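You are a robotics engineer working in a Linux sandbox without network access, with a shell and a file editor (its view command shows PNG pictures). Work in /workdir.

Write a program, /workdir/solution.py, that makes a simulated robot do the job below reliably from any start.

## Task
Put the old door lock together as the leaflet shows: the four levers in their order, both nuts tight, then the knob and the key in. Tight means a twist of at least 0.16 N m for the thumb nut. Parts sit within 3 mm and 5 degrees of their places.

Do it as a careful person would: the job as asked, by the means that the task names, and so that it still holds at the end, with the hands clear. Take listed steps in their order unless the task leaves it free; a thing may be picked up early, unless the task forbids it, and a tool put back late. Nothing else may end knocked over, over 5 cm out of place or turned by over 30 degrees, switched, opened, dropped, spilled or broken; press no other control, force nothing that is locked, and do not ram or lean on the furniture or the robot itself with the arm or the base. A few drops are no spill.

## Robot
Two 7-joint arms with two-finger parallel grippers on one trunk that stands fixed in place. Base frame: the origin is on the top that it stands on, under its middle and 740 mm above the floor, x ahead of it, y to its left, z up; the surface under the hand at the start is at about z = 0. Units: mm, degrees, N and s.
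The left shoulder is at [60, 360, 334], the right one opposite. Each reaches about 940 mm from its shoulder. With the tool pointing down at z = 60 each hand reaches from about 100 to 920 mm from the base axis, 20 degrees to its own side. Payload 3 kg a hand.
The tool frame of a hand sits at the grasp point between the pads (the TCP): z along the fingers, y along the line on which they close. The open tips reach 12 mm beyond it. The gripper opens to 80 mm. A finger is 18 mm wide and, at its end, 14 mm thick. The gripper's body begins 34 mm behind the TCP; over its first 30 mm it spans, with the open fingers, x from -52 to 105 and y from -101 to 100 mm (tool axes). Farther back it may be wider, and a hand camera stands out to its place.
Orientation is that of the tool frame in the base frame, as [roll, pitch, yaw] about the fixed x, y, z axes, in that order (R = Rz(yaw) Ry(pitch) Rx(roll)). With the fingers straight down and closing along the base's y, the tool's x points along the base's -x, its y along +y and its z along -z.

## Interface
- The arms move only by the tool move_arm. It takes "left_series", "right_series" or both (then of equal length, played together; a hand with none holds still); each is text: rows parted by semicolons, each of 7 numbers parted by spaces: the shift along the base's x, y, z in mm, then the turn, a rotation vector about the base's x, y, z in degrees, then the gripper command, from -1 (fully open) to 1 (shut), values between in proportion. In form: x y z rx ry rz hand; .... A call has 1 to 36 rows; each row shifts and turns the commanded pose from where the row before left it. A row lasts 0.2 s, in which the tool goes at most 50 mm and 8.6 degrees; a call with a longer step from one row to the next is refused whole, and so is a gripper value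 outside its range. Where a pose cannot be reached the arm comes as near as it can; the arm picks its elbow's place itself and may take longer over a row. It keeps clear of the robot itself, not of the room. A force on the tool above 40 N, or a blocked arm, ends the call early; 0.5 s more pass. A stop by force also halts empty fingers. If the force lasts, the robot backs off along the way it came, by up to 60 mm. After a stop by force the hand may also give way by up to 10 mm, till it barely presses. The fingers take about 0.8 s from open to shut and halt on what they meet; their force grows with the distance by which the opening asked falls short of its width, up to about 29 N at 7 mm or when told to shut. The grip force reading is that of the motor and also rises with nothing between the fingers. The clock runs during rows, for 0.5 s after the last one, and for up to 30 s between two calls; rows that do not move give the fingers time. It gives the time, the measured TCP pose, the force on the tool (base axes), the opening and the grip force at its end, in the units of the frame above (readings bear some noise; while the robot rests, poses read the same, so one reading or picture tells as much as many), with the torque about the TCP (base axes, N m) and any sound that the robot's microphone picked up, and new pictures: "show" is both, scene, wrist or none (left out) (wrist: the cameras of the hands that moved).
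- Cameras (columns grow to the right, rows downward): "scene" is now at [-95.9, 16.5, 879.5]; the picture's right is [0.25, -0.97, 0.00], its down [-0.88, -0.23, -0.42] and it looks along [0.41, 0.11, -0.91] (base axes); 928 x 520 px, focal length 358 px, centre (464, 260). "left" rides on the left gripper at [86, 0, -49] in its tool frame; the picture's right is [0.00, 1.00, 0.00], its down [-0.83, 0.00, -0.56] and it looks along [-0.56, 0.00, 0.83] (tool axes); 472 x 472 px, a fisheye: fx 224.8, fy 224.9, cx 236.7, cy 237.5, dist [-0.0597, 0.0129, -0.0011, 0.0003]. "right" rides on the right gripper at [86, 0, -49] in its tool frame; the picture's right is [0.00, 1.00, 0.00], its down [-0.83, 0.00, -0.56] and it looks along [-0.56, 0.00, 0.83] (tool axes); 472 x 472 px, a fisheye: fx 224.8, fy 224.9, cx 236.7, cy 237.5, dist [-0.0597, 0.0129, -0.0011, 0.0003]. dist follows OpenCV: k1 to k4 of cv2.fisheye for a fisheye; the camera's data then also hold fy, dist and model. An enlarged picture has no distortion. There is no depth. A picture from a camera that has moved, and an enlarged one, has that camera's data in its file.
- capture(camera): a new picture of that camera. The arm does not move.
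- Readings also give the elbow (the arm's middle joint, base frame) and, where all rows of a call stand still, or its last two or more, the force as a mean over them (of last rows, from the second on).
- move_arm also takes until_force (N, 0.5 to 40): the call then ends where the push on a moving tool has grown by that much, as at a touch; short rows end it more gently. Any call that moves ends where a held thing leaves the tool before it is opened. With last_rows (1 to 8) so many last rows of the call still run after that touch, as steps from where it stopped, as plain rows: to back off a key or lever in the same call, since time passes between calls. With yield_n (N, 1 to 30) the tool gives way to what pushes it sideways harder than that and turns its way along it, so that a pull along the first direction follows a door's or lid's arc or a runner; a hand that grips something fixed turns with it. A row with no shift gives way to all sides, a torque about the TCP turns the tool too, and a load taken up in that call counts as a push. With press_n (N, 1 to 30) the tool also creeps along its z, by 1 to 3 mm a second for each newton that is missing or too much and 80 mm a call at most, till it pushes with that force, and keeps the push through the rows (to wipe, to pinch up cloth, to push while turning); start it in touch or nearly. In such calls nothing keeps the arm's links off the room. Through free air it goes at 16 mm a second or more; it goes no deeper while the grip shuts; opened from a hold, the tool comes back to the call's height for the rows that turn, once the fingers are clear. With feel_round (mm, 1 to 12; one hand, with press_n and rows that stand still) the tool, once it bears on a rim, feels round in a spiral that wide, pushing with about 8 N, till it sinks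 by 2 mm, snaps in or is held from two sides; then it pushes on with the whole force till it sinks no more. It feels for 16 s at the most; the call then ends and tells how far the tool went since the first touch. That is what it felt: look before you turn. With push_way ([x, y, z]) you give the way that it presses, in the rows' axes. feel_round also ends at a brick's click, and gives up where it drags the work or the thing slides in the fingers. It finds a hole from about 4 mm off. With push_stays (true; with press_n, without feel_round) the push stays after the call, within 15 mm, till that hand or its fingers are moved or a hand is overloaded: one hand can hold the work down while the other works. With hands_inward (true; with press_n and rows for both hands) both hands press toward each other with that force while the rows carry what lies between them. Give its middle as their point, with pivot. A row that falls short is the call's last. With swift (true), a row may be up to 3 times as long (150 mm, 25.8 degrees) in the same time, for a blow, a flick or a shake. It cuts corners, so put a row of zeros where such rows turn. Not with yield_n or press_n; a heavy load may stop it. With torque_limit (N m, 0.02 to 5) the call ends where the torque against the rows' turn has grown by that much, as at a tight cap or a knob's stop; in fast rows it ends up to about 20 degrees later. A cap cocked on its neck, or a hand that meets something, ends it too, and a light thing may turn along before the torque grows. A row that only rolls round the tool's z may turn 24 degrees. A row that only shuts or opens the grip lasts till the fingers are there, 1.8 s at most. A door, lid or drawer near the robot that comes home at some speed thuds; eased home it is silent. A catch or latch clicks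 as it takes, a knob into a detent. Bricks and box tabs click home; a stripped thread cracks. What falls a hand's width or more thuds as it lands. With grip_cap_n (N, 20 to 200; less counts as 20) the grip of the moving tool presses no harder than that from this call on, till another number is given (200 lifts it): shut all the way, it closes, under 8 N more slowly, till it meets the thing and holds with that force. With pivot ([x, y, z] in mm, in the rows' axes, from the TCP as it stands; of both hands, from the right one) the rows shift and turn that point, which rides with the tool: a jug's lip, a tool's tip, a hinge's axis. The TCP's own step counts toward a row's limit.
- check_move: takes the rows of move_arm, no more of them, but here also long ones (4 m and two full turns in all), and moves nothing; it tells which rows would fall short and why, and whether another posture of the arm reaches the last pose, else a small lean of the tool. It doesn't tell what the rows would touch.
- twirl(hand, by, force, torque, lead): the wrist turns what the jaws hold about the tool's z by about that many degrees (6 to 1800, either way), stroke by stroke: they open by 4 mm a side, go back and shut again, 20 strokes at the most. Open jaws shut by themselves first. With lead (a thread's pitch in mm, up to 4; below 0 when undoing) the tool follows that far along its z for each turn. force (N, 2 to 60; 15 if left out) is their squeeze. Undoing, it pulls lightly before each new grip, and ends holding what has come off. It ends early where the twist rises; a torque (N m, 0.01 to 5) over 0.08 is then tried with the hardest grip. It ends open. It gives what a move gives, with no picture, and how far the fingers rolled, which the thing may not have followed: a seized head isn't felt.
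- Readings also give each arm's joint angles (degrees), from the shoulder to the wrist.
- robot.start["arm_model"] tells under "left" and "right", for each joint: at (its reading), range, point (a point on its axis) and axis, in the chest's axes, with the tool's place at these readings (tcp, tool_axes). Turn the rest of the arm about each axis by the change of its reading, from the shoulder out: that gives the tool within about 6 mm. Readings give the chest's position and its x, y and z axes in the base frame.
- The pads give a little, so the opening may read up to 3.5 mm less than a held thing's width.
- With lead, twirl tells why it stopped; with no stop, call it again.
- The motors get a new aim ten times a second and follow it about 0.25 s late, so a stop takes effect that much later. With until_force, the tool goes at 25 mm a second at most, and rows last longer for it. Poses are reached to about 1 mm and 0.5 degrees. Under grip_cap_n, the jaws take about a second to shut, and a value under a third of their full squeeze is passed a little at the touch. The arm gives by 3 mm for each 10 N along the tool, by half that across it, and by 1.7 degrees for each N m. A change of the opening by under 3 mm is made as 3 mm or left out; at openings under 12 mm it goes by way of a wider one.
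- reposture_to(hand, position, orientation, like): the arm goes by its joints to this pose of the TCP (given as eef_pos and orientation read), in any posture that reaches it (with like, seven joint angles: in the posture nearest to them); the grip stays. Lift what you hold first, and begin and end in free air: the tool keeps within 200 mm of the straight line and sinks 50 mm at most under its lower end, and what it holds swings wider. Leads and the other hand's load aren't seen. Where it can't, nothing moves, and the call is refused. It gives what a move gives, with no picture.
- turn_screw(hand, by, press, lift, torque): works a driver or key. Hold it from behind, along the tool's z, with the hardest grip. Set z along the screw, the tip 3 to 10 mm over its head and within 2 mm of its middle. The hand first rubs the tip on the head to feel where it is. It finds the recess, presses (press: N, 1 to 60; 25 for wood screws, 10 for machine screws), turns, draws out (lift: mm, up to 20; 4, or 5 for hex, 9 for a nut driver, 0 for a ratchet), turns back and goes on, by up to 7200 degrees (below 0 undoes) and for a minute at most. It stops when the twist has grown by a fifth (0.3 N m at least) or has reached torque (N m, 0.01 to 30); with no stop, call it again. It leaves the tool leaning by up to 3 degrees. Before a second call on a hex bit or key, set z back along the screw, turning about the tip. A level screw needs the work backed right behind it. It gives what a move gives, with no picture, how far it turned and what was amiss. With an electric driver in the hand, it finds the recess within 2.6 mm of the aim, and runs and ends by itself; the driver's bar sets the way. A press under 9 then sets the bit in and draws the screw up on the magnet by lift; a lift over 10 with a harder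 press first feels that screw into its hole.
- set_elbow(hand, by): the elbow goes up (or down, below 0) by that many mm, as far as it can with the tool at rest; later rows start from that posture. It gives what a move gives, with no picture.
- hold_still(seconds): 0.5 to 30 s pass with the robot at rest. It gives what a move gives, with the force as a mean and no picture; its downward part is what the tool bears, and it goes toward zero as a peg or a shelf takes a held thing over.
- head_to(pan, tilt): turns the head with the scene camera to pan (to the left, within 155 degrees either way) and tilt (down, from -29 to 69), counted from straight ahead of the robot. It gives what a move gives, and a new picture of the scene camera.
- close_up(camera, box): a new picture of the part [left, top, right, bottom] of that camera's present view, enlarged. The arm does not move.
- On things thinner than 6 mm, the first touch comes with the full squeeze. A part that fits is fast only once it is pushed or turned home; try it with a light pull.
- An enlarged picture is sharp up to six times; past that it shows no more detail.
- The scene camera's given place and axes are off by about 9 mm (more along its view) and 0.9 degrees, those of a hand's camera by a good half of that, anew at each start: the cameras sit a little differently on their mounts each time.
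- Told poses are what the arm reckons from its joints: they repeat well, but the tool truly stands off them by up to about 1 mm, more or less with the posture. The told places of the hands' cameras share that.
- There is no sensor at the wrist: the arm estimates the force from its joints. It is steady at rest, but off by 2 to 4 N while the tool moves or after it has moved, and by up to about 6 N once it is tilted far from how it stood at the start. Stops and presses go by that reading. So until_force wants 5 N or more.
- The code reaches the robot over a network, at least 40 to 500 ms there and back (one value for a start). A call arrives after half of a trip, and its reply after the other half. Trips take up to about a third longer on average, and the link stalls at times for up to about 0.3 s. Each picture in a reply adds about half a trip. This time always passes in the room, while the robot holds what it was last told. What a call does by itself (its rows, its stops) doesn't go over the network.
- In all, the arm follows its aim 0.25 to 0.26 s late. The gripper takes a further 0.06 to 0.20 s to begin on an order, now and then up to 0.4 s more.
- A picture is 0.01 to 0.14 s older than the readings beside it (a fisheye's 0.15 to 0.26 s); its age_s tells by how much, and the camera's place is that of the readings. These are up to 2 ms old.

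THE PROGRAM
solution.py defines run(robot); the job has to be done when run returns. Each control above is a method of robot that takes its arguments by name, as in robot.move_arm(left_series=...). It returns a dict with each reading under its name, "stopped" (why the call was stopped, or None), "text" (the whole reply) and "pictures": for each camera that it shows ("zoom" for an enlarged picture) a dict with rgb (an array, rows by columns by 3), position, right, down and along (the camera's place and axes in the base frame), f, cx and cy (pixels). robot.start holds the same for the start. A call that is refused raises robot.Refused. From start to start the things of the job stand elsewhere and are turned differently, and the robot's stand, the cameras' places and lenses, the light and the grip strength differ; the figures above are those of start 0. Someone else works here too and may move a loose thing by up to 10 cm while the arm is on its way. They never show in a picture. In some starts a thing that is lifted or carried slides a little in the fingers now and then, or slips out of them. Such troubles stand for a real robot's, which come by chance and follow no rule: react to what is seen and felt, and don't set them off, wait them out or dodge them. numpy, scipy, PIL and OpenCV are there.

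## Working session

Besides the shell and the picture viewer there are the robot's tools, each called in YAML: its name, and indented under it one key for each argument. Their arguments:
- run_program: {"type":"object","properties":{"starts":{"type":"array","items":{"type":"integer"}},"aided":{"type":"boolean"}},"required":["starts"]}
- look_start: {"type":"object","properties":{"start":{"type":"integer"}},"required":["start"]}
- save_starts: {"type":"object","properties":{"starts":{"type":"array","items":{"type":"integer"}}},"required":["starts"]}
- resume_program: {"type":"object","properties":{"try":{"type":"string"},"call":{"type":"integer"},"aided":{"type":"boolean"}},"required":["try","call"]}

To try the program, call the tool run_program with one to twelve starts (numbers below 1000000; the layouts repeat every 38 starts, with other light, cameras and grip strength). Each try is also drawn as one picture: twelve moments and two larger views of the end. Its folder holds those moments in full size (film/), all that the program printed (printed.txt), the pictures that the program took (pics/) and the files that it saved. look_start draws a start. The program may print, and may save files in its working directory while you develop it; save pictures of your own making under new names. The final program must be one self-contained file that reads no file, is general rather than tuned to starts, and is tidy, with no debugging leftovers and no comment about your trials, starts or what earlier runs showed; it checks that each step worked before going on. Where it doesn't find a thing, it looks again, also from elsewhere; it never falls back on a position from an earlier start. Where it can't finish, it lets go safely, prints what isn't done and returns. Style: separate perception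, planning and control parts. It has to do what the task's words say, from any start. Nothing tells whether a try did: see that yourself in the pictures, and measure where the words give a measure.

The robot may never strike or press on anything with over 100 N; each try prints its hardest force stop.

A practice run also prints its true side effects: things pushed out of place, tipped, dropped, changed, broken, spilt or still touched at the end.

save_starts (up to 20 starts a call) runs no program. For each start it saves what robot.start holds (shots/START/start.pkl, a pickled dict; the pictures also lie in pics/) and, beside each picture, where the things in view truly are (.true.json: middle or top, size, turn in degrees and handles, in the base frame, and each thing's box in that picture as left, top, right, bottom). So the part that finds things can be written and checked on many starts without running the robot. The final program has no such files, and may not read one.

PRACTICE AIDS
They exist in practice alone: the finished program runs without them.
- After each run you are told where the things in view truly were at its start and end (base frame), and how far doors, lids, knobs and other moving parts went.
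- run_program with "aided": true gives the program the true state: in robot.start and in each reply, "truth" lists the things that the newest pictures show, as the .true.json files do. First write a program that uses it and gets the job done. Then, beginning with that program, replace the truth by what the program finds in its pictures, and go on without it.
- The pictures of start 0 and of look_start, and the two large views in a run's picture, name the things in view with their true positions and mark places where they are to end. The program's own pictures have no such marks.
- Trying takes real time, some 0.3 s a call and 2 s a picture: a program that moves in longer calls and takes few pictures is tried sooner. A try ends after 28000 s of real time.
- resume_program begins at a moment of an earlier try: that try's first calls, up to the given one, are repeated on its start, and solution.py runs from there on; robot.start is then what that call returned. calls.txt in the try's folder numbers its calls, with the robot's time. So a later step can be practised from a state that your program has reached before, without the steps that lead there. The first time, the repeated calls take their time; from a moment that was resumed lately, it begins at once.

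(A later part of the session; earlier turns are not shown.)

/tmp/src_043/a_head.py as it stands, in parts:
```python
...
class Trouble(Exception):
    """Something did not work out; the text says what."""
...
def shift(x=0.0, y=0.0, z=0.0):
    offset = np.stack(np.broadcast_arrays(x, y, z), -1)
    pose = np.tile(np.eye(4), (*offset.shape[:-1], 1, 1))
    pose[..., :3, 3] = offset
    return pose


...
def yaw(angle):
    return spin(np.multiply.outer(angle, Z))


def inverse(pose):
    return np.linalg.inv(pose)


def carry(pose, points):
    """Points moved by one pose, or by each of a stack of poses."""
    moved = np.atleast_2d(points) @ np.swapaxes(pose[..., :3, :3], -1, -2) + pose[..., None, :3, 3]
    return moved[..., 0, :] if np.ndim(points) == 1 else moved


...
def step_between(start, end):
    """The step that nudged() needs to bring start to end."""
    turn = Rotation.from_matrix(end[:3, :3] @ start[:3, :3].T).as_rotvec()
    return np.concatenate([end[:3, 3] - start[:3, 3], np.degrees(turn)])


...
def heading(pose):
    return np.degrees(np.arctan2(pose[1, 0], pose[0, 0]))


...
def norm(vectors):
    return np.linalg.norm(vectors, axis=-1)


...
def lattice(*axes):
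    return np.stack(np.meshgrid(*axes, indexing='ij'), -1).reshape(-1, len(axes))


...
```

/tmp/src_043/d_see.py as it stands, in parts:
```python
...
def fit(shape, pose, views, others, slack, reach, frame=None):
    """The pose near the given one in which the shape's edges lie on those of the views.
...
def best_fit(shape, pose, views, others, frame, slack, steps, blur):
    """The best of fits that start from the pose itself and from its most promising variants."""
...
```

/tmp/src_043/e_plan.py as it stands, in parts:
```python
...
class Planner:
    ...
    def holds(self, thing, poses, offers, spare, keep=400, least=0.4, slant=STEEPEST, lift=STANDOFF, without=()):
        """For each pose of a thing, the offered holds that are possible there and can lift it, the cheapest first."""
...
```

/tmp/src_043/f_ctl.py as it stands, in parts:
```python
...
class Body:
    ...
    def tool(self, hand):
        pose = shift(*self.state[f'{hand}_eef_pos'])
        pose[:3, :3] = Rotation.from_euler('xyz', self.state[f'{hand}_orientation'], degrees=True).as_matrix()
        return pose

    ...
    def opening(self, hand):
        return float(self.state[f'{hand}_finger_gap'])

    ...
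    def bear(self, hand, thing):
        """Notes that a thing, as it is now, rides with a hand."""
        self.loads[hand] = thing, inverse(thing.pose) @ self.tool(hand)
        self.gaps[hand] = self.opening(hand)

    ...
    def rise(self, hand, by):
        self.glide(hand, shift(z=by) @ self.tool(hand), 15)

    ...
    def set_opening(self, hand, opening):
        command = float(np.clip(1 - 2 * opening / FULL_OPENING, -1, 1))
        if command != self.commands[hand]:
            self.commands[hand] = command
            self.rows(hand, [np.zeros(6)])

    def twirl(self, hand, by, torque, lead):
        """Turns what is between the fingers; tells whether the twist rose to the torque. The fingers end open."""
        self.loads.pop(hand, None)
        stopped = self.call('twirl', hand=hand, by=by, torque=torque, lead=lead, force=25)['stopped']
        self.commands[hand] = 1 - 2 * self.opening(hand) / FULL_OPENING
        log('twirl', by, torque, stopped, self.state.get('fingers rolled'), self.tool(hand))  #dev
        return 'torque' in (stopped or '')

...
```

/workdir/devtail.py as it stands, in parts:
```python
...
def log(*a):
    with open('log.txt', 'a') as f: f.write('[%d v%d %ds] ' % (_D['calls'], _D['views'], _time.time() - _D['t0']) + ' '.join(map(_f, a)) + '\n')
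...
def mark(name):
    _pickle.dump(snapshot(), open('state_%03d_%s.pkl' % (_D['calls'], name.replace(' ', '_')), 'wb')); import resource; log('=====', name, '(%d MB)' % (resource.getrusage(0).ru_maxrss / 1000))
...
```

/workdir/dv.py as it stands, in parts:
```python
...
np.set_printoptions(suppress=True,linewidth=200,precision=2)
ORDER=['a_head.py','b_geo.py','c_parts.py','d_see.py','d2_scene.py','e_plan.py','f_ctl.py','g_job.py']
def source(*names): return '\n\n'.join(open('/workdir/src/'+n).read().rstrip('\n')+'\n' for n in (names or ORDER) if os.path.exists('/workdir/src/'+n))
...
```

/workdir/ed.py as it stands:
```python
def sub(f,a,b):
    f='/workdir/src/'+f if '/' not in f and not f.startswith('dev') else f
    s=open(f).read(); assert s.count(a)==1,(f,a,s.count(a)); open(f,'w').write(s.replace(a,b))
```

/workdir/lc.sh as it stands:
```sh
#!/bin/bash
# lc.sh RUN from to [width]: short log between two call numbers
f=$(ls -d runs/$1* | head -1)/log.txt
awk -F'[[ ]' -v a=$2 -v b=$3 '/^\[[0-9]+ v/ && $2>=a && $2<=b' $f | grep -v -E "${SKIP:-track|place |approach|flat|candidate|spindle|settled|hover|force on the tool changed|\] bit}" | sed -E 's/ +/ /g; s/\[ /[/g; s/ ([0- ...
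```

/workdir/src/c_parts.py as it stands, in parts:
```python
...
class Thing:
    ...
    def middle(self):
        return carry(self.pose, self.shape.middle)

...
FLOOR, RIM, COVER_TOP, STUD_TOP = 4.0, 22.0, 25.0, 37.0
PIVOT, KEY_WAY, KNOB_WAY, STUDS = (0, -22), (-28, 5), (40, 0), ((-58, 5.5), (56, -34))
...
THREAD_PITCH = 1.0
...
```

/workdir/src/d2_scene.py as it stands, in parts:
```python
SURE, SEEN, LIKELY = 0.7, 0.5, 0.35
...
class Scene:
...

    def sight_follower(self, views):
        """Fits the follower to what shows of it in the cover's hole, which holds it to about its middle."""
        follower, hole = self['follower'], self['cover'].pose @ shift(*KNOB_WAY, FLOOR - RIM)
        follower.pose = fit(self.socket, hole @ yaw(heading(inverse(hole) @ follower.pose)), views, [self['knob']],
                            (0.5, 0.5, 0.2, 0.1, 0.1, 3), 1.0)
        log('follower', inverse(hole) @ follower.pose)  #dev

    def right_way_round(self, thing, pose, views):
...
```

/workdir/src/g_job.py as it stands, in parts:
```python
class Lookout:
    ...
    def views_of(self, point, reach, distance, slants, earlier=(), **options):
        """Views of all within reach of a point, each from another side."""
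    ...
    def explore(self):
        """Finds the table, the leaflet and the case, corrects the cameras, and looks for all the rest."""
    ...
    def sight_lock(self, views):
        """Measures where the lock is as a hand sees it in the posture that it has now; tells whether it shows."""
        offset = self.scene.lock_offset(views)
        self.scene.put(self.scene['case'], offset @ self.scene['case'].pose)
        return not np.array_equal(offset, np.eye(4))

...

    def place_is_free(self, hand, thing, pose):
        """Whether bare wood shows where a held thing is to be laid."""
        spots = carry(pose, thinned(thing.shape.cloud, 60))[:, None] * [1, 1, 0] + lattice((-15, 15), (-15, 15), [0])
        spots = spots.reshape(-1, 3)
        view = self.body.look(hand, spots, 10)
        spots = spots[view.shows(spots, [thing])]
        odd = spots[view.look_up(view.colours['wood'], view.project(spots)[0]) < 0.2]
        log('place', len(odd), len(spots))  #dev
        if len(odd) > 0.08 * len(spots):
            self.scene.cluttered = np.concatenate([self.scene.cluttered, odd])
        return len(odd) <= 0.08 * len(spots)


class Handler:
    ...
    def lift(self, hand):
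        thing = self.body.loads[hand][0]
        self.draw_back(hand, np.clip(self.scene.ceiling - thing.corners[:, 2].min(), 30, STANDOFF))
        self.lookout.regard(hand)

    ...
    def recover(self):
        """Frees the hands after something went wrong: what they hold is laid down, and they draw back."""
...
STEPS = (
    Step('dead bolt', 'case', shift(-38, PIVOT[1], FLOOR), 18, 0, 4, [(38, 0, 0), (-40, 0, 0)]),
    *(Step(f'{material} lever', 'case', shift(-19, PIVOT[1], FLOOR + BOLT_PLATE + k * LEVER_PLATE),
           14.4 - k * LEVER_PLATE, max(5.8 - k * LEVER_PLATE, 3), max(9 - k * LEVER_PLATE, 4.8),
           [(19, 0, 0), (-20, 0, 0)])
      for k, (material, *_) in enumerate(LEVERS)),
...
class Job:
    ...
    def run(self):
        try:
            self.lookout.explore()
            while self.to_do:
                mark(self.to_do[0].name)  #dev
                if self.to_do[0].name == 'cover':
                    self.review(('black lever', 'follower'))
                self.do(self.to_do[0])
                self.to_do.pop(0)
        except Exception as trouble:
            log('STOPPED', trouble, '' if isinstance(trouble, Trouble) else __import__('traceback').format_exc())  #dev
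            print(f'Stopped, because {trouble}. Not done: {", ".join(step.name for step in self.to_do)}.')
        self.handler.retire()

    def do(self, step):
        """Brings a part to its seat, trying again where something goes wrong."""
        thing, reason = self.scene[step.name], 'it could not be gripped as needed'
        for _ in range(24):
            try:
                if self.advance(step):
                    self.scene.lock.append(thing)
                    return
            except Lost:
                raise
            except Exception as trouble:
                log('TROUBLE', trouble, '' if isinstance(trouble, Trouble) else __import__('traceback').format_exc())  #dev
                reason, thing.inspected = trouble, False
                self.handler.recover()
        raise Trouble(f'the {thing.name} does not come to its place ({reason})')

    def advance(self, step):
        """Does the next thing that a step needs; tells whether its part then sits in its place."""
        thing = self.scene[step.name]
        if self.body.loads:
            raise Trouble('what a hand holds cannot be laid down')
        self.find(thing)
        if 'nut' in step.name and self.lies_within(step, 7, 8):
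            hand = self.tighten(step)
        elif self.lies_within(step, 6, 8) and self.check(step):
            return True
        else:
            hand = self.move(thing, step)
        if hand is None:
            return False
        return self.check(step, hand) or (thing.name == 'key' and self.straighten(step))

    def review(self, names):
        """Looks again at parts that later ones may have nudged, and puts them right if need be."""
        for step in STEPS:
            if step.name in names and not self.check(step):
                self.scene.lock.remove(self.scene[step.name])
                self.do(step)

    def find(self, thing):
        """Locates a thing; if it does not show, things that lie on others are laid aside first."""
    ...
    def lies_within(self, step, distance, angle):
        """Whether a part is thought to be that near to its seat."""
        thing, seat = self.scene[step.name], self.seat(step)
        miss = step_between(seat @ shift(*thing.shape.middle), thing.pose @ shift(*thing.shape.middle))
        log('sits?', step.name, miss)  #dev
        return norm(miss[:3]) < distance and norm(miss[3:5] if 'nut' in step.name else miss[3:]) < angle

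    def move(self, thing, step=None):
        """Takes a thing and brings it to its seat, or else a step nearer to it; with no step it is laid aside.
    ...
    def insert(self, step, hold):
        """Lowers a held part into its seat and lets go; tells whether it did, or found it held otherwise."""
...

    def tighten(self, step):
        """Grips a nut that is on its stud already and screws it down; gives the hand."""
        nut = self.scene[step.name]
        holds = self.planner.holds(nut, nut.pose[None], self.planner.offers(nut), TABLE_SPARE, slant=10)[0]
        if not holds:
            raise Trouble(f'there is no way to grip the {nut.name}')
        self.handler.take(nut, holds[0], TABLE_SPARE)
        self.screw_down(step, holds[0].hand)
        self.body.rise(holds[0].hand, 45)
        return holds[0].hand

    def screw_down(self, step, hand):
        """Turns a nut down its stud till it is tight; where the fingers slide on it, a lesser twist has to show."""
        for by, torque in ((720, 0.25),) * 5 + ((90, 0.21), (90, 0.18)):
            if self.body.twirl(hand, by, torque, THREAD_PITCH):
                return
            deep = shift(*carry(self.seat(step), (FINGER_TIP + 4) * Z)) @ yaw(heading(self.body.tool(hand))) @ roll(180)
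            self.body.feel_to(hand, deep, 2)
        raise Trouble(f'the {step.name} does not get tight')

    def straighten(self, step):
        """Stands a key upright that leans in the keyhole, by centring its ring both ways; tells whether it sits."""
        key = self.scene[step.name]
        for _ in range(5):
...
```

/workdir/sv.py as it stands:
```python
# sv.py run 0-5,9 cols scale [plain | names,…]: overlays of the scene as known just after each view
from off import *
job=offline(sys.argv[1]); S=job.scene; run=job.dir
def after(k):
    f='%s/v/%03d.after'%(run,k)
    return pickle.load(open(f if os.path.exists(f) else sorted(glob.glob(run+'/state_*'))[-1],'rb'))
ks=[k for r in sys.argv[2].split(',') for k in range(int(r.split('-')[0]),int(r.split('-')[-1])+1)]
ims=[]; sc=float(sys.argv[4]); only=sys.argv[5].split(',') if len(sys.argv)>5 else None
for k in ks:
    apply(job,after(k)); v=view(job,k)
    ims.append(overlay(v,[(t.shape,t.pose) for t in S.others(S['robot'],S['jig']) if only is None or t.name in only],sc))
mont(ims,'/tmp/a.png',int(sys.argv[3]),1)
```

```bash
cd /workdir && grep -E "TT|twirl|Error" runs/045_start12/log.txt | cut -c1-330
```

```text
[408 v1 474s] TT pressed <305.8 106.9 59.4 | 179.8 0.0 119.1> [1.4, -0.4, 0.3] {'brass follower': ([300.0, 10.0, 27.0], 90.0, 0), 'lock cover': ([300.0, 50.0, 43.0], -90.0, 0), 'lock case': ([300.0, 50.0, 30.0], -90.0, 0)}
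[409 v1 565s] twirl 720 0.25 None 720.00 <305.3 107.7 57.5 | -179.6 -0.4 -61.6>
[410 v2 566s] TT twirled <305.3 107.7 57.5 | -179.6 -0.4 -61.6> [3.5, 0.0, -2.4] {'brass follower': ([300.0, 10.0, 27.0], 90.0, 0), 'lock cover': ([300.0, 50.0, 43.0], -90.0, 0), 'lock case': ([300.0, 50.0, 30.0], -90.0, 0)}
[412 v3 567s] TT deep <305.6 107.7 53.3 | 180.0 -0.1 -61.6> [1.7, 0.4, 0.5] {'brass follower': ([300.0, 10.0, 27.0], 90.0, 0), 'lock cover': ([300.0, 50.0, 43.0], -90.0, 0), 'lock case': ([300.0, 50.0, 30.0], -90.0, 0)}
[413 v3 678s] twirl 720 0.25 None 720.00 <304.4 108.3 52.4 | -179.6 -0.1 -62.2>
[414 v4 679s] TT twirled <304.4 108.3 52.4 | -179.6 -0.1 -62.2> [0.2, -0.8, -0.9] {'brass follower': ([299.0, 11.0, 27.0], 90.0, 0), 'lock cover': ([300.0, 50.0, 43.0], -90.0, 0), 'lock case': ([300.0, 50.0, 30.0], -90.0, 0)}
[416 v5 680s] TT deep <305.6 107.9 53.2 | 179.9 0.2 -62.2> [1.1, 2.0, -0.5] {'brass follower': ([299.0, 11.0, 27.0], 90.0, 0), 'lock cover': ([300.0, 50.0, 43.0], -90.0, 0), 'lock case': ([300.0, 50.0, 30.0], -90.0, 0)}
[417 v5 823s] twirl 720 0.25 None 720.00 <305.3 108.1 52.7 | -179.3 0.6 -62.5>
[418 v6 823s] TT twirled <305.3 108.1 52.7 | -179.3 0.6 -62.5> [0.7, 2.1, -1.2] {'brass follower': ([301.0, 10.0, 27.0], 92.0, 0), 'lock cover': ([301.0, 51.0, 43.0], -90.0, 0), 'lock case': ([300.0, 50.0, 30.0], -90.0, 0)}
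[420 v7 824s] TT deep <305.4 108.3 53.5 | 179.7 -0.1 -62.5> [2.4, 0.4, -0.8] {'brass follower': ([301.0, 10.0, 27.0], 92.0, 0), 'lock cover': ([301.0, 51.0, 43.0], -90.0, 0), 'lock case': ([300.0, 50.0, 30.0], -90.0, 0)}
[421 v7 858s] stopped twirl the twist at the wrist rose to the torque asked for
[421 v7 858s] twirl 720 0.25 the twist at the wrist rose to the torque asked for 2.00 <305.3 108.3 53.2 | 179.9 -0.1 -76.8>
[422 v8 859s] TT twirled <305.3 108.3 53.2 | 179.9 -0.1 -76.8> [0.1, -0.1, -2.0] {'brass follower': ([301.0, 10.0, 27.0], 92.0, 0), 'lock cover': ([301.0, 51.0, 43.0], -90.0, 0), 'lock case': ([300.0, 50.0, 30.0], -90.0, 0)}
```

```bash
cd /workdir && cat > /tmp/e1.py <<'EOF'
import sys; sys.path.insert(0,'/workdir')
from ed import sub
sub('d2_scene.py','''    def sight_follower(self, views):
        """Fits the follower to what shows of it in the cover's hole, which holds it to about its middle."""
        follower, hole = self['follower'], self['cover'].pose @ shift(*KNOB_WAY, FLOOR - RIM)
        follower.pose = fit(self.socket, hole @ yaw(heading(inverse(hole) @ follower.pose)), views, [self['knob']],
                            (0.5, 0.5, 0.2, 0.1, 0.1, 3), 1.0)
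        log('follower', inverse(hole) @ follower.pose)  #dev
''','''    def centred_follower(self):
        """The follower's pose if it stands just in the middle of the cover's hole."""
        hole = self['cover'].pose @ shift(*KNOB_WAY, FLOOR - RIM)
        return hole @ yaw(heading(inverse(hole) @ self['follower'].pose))

    def sight_follower(self, views):
        """Fits the follower to what shows of it in the cover's hole, which holds it to about its middle."""
        self['follower'].pose = fit(self.socket, self.centred_follower(), views, [self['knob']],
                                    (0.5, 0.5, 0.2, 0.1, 0.1, 3), 1.0)
        log('follower', inverse(self.centred_follower()) @ self['follower'].pose)  #dev

    def follower_fits(self, views):
        """Whether views from above show the follower's top in the middle of the cover's hole."""
        centred, span = self.centred_follower(), np.linspace(-5, 5, 11)
        top = centred @ shift(*self.socket.middle)
        score, pose = best_fit(self.socket, centred, views, [], top, (1, 1, 0.3, 2, 2, 5),
                               lattice(span, span, [0], [0], [0], range(-20, 21, 10)), 0.6)
        log('socket', score, step_between(top, pose @ shift(*self.socket.middle)), inverse(centred) @ pose)  #dev
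        fits = score > LIKELY and norm(carry(pose, self.socket.middle) - top[:3, 3]) < 1.8
        if fits:
            self['follower'].pose = centred @ yaw(heading(inverse(centred) @ pose))
        return fits
''')
sub('g_job.py','''    def place_is_free(self''','''    def cover_is_propped(self):
        """Whether the follower has come out of the cover's hole, so that it holds the cover up."""
        views = []
        for slant in (5, 10, 15):
            views += self.views_of(carry(self.scene['cover'].pose, [*KNOB_WAY, 0]), 70, 220, [slant], views)
            if views:
                self.sight_lock(views[-1:])
                if self.scene.follower_fits(views[-1:]):
                    return False
        return bool(views)

    def place_is_free(self''')
sub('g_job.py','''            self.lookout.explore()
            while self.to_do:
                mark(self.to_do[0].name)  #dev
                if self.to_do[0].name == 'cover':
                    self.review(('black lever', 'follower'))
                self.do(self.to_do[0])
                self.to_do.pop(0)
''','''            self.lookout.explore()
            reopenings = 2
            while self.to_do:
                mark(self.to_do[0].name)  #dev
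                if 'nut' in self.to_do[0].name and reopenings and self.lookout.cover_is_propped():
                    reopenings -= 1
                    self.reopen()
                if self.to_do[0].name == 'cover':
                    self.review(('black lever', 'follower'))
                self.do(self.to_do[0])
                self.to_do.pop(0)
''')
sub('g_job.py','''    def do(self, step):
        """Brings a part to its seat, trying again where something goes wrong."""
        thing, reason = self.scene[step.name], 'it could not be gripped as needed'
        for _ in range(24):
            try:
                if self.advance(step):
                    self.scene.lock.append(thing)
                    return
            except Lost:
''','''    def do(self, step):
        self.persist(self.advance, step)
        self.scene.lock.append(self.scene[step.name])

    def reopen(self):
        """Takes off the cover and what came after it."""
        while self.to_do[0].name != 'cover':
            self.to_do.insert(0, STEPS[-len(self.to_do) - 1])
            self.scene.lock.remove(self.scene[self.to_do[0].name])
            self.persist(self.take_off, self.to_do[0])

    def persist(self, action, step):
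        """Repeats an action for a step till it tells that it is done, also where something goes wrong."""
        thing, reason = self.scene[step.name], 'it could not be gripped as needed'
        for _ in range(24):
            try:
                if self.body.loads:
                    raise Trouble('what a hand holds cannot be laid down')
                self.find(thing)
                if action(step):
                    return
            except Lost:
''')
sub('g_job.py','''        thing = self.scene[step.name]
        if self.body.loads:
            raise Trouble('what a hand holds cannot be laid down')
        self.find(thing)
        if 'nut' in step.name and self.lies_within(step, 7, 8):
            hand = self.tighten(step)
''','''        thing = self.scene[step.name]
        if 'nut' in step.name and self.lies_within(step, 7, 8):
            self.screw_down(step, hand := self.grip_nut(thing))
            self.body.rise(hand, 45)
''')
sub('g_job.py','''    def review(self, names):''','''    def take_off(self, step):
        """Does the next thing that the undoing of a step needs; tells whether its part is off the lock."""
        thing = self.scene[step.name]
        if not self.lies_within(step, 20, 30):
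            return True
        if 'nut' in step.name:
            self.unscrew(thing, self.grip_nut(thing))
            self.handler.recover()
        else:
            self.move(thing)
        return False

    def review(self, names):''')
sub('g_job.py','''    def tighten(self, step):
        """Grips a nut that is on its stud already and screws it down; gives the hand."""
        nut = self.scene[step.name]
        holds''','''    def grip_nut(self, nut):
        """Grips a nut that is on its stud; gives the hand."""
        holds''')
sub('g_job.py','''        self.screw_down(step, holds[0].hand)
        self.body.rise(holds[0].hand, 45)
        return holds[0].hand
''','''        return holds[0].hand

    def unscrew(self, nut, hand):
        """Turns a nut up its stud; if it comes off, it stays in the hand."""
        height = self.body.tool(hand)[2, 3]
        for _ in range(3):
            self.body.twirl(hand, -1440, 0.6, -THREAD_PITCH)
            if self.body.opening(hand) < nut.kind.sites[0].width + 2:
                self.body.set_opening(hand, 0)
                nut.pose = shift(z=self.body.tool(hand)[2, 3] - height) @ nut.pose
                self.body.bear(hand, nut)
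                self.handler.lift(hand)
                break
''')
EOF
python3 /tmp/e1.py; python3 resume.py 042_start12 415; sed -n '/def carry/,/^$/p' src/a_head.py
```

```text
2695 lines
runs/042_start12 runs/042_start12/state_415_second_nut.pkl
def carry(pose, points):
    """Points moved by one pose, or by each of a stack of poses."""
    moved = np.atleast_2d(points) @ np.swapaxes(pose[..., :3, :3], -1, -2) + pose[..., None, :3, 3]
    return moved[..., 0, :] if np.ndim(points) == 1 else moved
```

resume_program:
  try: "runs/042_start12"
  call: 415
  aided: true

```text
start 12: the program ran to its end; ended at 1529 s after 326 calls; force stops 0; side effects: none; picture: runs/046_start12/film.png
truly, at the start (base frame, mm): dead bolt middle [391.0, 402.0, 20.0], turned -174.0 degrees; brass lock lever middle [345.0, 422.0, 16.0], turned 8.0 degrees; steel lock lever middle [359.0, 323.0, 16.0], turned 8.0 degrees; copper lock lever middle [338.0, 471.0, 16.0], turned 8.0 degrees; black lock lever middle [352.0, 372.0, 16.0], turned 8.0 degrees; latch bolt middle [182.0, 186.0, 6.0], turned -78.0 degrees; brass follower middle [453.0, 70.0, 11.0], turned 140.0 degrees; lock cover middle [130.0, -189.0, 9.0], turned 30.0 degrees; white door knob middle [148.0, 34.0, 33.0], turned 105.0 degrees; iron door key middle [420.0, -229.0, 43.0], turned -65.0 degrees; thumb nut middle [253.0, -223.0, 8.0], turned -141.0 degrees; thumb nut middle [322.0, -381.0, 8.0], turned 149.0 degrees; leaflet middle [601.0, 92.0, 133.0], turned -86.0 degrees; knob block middle [400.0, -185.0, 13.0], turned -65.0 degrees; lock parts board middle [358.0, 348.0, 8.0], turned -82.0 degrees; lock case middle [300.0, 50.0, 30.0], turned -90.0 degrees
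truly, at the end (base frame, mm): dead bolt middle [277.0, 88.0, 24.0], turned -90.0 degrees; latch bolt middle [323.0, 64.0, 22.0], turned -90.0 degrees; lock cover middle [299.0, 50.0, 43.0], turned -90.0 degrees; white door knob middle [300.0, 10.0, 53.0], turned -86.0 degrees; iron door key middle [304.0, 78.0, 54.0], turned -90.0 degrees; thumb nut middle [305.0, 108.0, 45.0], turned 110.0 degrees; thumb nut middle [266.0, -6.0, 47.0], turned 80.0 degrees
```

```bash
cd /workdir && SKIP="track|approach|settled|hover|aim|then|spindle" ./lc.sh 046_start12 0 2000 170 | head -120
```

```text
[415 v0] ===== second nut (128 MB)
[420 v1] socket 0.49 [-3.48 -0.43 -0.11 -0.15 -0.53 -5.05] <-0.4 3.3 -0.1 | -0.4 0.1 -5.1>
[422 v2] socket 0.58 [0.31 -0.18 0.02 -0.53 0.42 0.92] <-0.4 -0.2 0 | 0.4 0.5 0.9>
[422 v2] sits? second nut [55.78 -375.8 -40.02 1.19 -0.08 2.14]
[422 v2] sits? second nut [55.78 -375.8 -40.02 1.19 -0.08 2.14]
[422 v2] plan second nut seat left <0 0 17.2 | -180 0 -180> 6.43 6.95
[427 v2] REFUSED reposture_to was refused: it found no way there; nothing moved {'hand': 'left', 'position': [321.5276837725686, -381.1114225634622, 82.19999999999999], '
[434 v4] gap 24.10 24.60
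[449 v9] press [0.74 -0.42 4.43 -0.02 0.25 0. ] [1.2, -1.7, 1]
[450 v9] twirl 720 0.25 None 720.00 <265.4 -5.6 59.4 | 179.1 -0.3 -60.1>
[452 v9] stopped twirl the twist at the wrist rose to the torque asked for
[452 v9] twirl 720 0.25 the twist at the wrist rose to the torque asked for 345.00 <265.6 -5.8 55.5 | -179.8 0 35.5>
[455 v11] sits? second nut [0.82 -0.72 0.75 1.24 -0.73 2.06]
[455 v11] ===== knob (158 MB)
[455 v11] sits? knob [-150.81 22.06 -24.48 1.37 -0.29 16.24]
[455 v11] plan knob seat left <0 0 56 | 180 0 75> 1.84 1.97
[463 v13] gap 47.70 49
[470 v17] follower <-0.1 0.3 -0 | -0 -0 -0>
[475 v20] follower <-0.2 -0.3 0 | -0 0 -0>
[482 v20] stopped move_arm stopped in row 3 (left hand): the force on the tool changed by as much as was asked
[482 v20] press [-0.19 0.87 16.66 -0.49 -0.14 0.05] [2.2, 0.6, -1.6]
[483 v20] stopped move_arm stopped in row 3 (left hand): it sank and bears again, or is held from two sides
[483 v20] felt [-4.59 2.07 12.66 -2.18 0.1 -0.86] [2.4, 1.5, 1.6]
[488 v23] follower <-0.1 -0.3 0.1 | -0 -0 0>
[495 v23] stopped move_arm stopped in row 3 (left hand): the force on the tool changed by as much as was asked
[495 v23] press [-0.39 0.42 16.77 0.11 0.13 0.14] [2.5, 0.2, -1.3]
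[496 v23] stopped move_arm stopped in row 3 (left hand): it sank and bears again, or is held from two sides
[496 v23] felt [-2.29 -0.18 12.77 -0.23 0.5 -0.86] [0.2, -0.6, -2.6]
[501 v26] follower <-0.1 -0.3 0 | -0 0 0>
[508 v26] stopped move_arm stopped in row 3 (left hand): the force on the tool changed by as much as was asked
[508 v26] press [-0.33 -0.43 17.1 0.16 -0.06 0.02] [1.3, 2.2, -0.3]
[509 v26] stopped move_arm stopped in row 3 (left hand): it sank and bears again, or is held from two sides
[509 v26] felt [-3.53 0.77 13.4 -0.99 0.33 -1.34] [2.2, 0.3, -1.5]
[514 v29] follower <-0.1 0.2 -0 | 0 -0 0>
[517 v29] stopped move_arm stopped in row 2 (left hand): the force on the tool changed by as much as was asked
[517 v29] press [-0.25 -0.01 17.11 -0.1 -0.01 0.13] [0.2, 1.5, -1.6]
[518 v29] stopped move_arm stopped in row 3 (left hand): it sank and bears again, or is held from two sides
[518 v29] felt [-4.55 1.89 13.41 -1.48 0.22 -1.26] [2.6, -1, -1.5]
[523 v32] follower <-0.1 0.1 -0 | -0 0 0>
[530 v32] stopped move_arm stopped in row 3 (left hand): the force on the tool changed by as much as was asked
[530 v32] press [-0.52 -0.09 16.68 0.05 -0.2 0.18] [1, 0.3, -2]
[531 v32] stopped move_arm stopped in row 3 (left hand): it sank and bears again, or is held from two sides
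[531 v32] felt [-4.02 1.51 13.18 -1.22 0.73 -1.2 ] [0.6, 0.9, -0.7]
[532 v32] TROUBLE the knob does not go in 
[538 v33] place 0 240
[541 v34] stopped move_arm stopped in row 7 (left hand): the force on the tool changed by as much as was asked
[541 v34] set down True <230 -160.1 1.9 | -0 0.2 30>
[549 v36] refine knob 0.65 <229 -161 -0.1 | 0.9 1 65.7> [0.65 0.65
[549 v36] chosen <229.8 -159.8 -0.2 | 0.9 -0.1 25.9> 54.71 52.59
[549 v36] flat? 0.65 0.65 <230.1 -160.5 0 | -0 0 28.9>
[549 v36] sits? knob [-67.93 -171.63 -23.91 1.09 0.46 25.67]
[549 v36] plan knob seat left <0 0 56 | 180 0 75> 0.72 0.86
[559 v38] gap 47.90 49
[566 v42] follower <-0 0.5 -0 | 0 0 0>
[571 v45] follower <-0.2 -0.3 0 | 0 -0 0>
[578 v45] stopped move_arm stopped in row 4 (left hand): the force on the tool changed by as much as was asked
[578 v45] press [0.17 -0.42 16.3 0.49 0.19 -0.3 ] [1.4, -0.2, -1.4]
[579 v45] stopped move_arm stopped in row 3 (left hand): it sank and bears again, or is held from two sides
[579 v45] felt [-4.33 1.78 12.4 -1.69 0.52 -1.82] [0.3, -1.8, -2.1]
[584 v48] follower <-0.2 -0.4 0 | 0 0 -0>
[591 v48] stopped move_arm stopped in row 4 (left hand): the force on the tool changed by as much as was asked
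[591 v48] press [-0.55 -0.33 16.48 0.08 0.16 0.01] [1.4, 0.1, 1.1]
[592 v48] stopped move_arm stopped in row 3 (left hand): it sank and bears again, or is held from two sides
[592 v48] felt [-4.05 1.07 13.18 -0.86 0.54 -1.39] [2.6, -0.8, 0.2]
[597 v51] follower <-0.1 -0.2 0 | 0 0 -0>
[604 v51] stopped move_arm stopped in row 3 (left hand): the force on the tool changed by as much as was asked
[604 v51] press [0.56 -0.45 16.86 -0.02 0.19 0.09] [1.3, 0.6, -1.7]
[605 v51] stopped move_arm stopped in row 3 (left hand): it sank and bears again, or is held from two sides
[605 v51] felt [-0.24 0.35 12.66 -1.42 0.35 -1.11] [0.9, -0.6, -0.9]
[610 v54] follower <-0.1 -0.3 0 | 0 -0 0>
[617 v54] stopped move_arm stopped in row 4 (left hand): the force on the tool changed by as much as was asked
[617 v54] press [0.2 0.21 16.7 0.03 0.09 0.12] [0.4, 0.6, 0.2]
[618 v54] stopped move_arm stopped in row 3 (left hand): it sank and bears again, or is held from two sides
[618 v54] felt [-3.2 1.61 13. -1.64 0.81 -1.13] [0.8, -0.8, -1.5]
[623 v57] follower <-0.1 -0 -0 | 0 0 0>
[627 v57] stopped move_arm stopped in row 2 (left hand): the force on the tool changed by as much as was asked
[627 v57] press [-0.33 -0.07 16.97 0.04 -0.17 0.09] [1.2, 0.9, 0.5]
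[628 v57] stopped move_arm stopped in row 3 (left hand): it sank and bears again, or is held from two sides
[628 v57] felt [-2.23 0.03 13.17 0.26 -0.12 -1.39] [1.7, -1.6, -1.1]
[629 v57] TROUBLE the knob does not go in 
[636 v58] place 0 240
[639 v59] stopped move_arm stopped in row 7 (left hand): the force on the tool changed by as much as was asked
[639 v59] set down True <230.7 -159.9 1.5 | -0.3 -0 -150.4>
[645 v61] refine knob 0.79 <230.1 -158.6 0.6 | 1.1 0.2 21.2> [0.79 0.78
[645 v61] flat? 0.72 0.79 <230.4 -159.3 0 | 0 0 21.3>
[645 v61] sits? knob [-67.74 -170.24 -24.11 1.19 0.36 19.71]
[645 v61] plan knob seat left <0 0 56 | 180 0 75> 0.70 0.84
[653 v63] gap 47.90 49
[660 v67] follower <0.2 -0.2 -0 | 0 -0 0>
[661 v67] stopped move_arm stopped in row 10 (left hand): the force on the tool changed by as much as was asked
[665 v70] follower <-0.2 0.3 0 | -0 -0 -0>
[671 v70] stopped move_arm stopped in row 3 (left hand): the force on the tool changed by as much as was asked
[671 v70] press [0.36 -0.56 16.92 0.39 0.23 0.22] [-0.9, 0.9, 4.5]
[672 v70] felt [-0.24 4.44 13.02 -0.04 1.42 -1.41] [2.6, 1.3, 6.1]
[677 v73] follower <-0.2 0.2 0 | -0 -0 0>
[684 v73] stopped move_arm stopped in row 3 (left hand): the force on the tool changed by as much as was asked
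[684 v73] press [-0.28 -0.08 16.36 0.03 0.05 -0.27] [2, -0.2, -1]
[685 v73] felt [-2.38 0.52 12.46 0.41 0.87 -1.61] [-3.8, 3, 7.5]
[690 v76] follower <-0.2 0.1 -0 | -0 0 0>
[694 v76] stopped move_arm stopped in row 2 (left hand): the force on the tool changed by as much as was asked
[694 v76] press [-0.19 0.02 16.8 -0.09 -0.38 0.05] [1.1, 1, -0.6]
[695 v76] stopped move_arm stopped in row 3 (left hand): it sank and bears again, or is held from two sides
[695 v76] felt [1.61 1.62 -1.2 0.57 -0.26 -0.53] [1.8, 0.5, -0.3]
[699 v78] sits? knob [0.55 -0.62 -0.46 -0.61 0.59 0.91]
[699 v78] ===== key (202 MB)
[699 v78] sits? key [115.86 -307.53 -11.29 0.8 -0.1 24.69]
[699 v78] plan key seat right <0 0 70.5 | 180 0 0> 0.79 0.85
[710 v80] gap 4.80 4.70
[718 v83] bit 22.56 7.78
[723 v86] bit 11.91 -2.57
[730 v86] press [-0.37 0.13 1.51 0.06 -0.06 0.12] [-1.2, -0.9, 2.1]
[738 v89] sits? key [1.02 0.15 0.39 0.03 0.02 0.24]
[740 v89] ===== end (207 MB)
```

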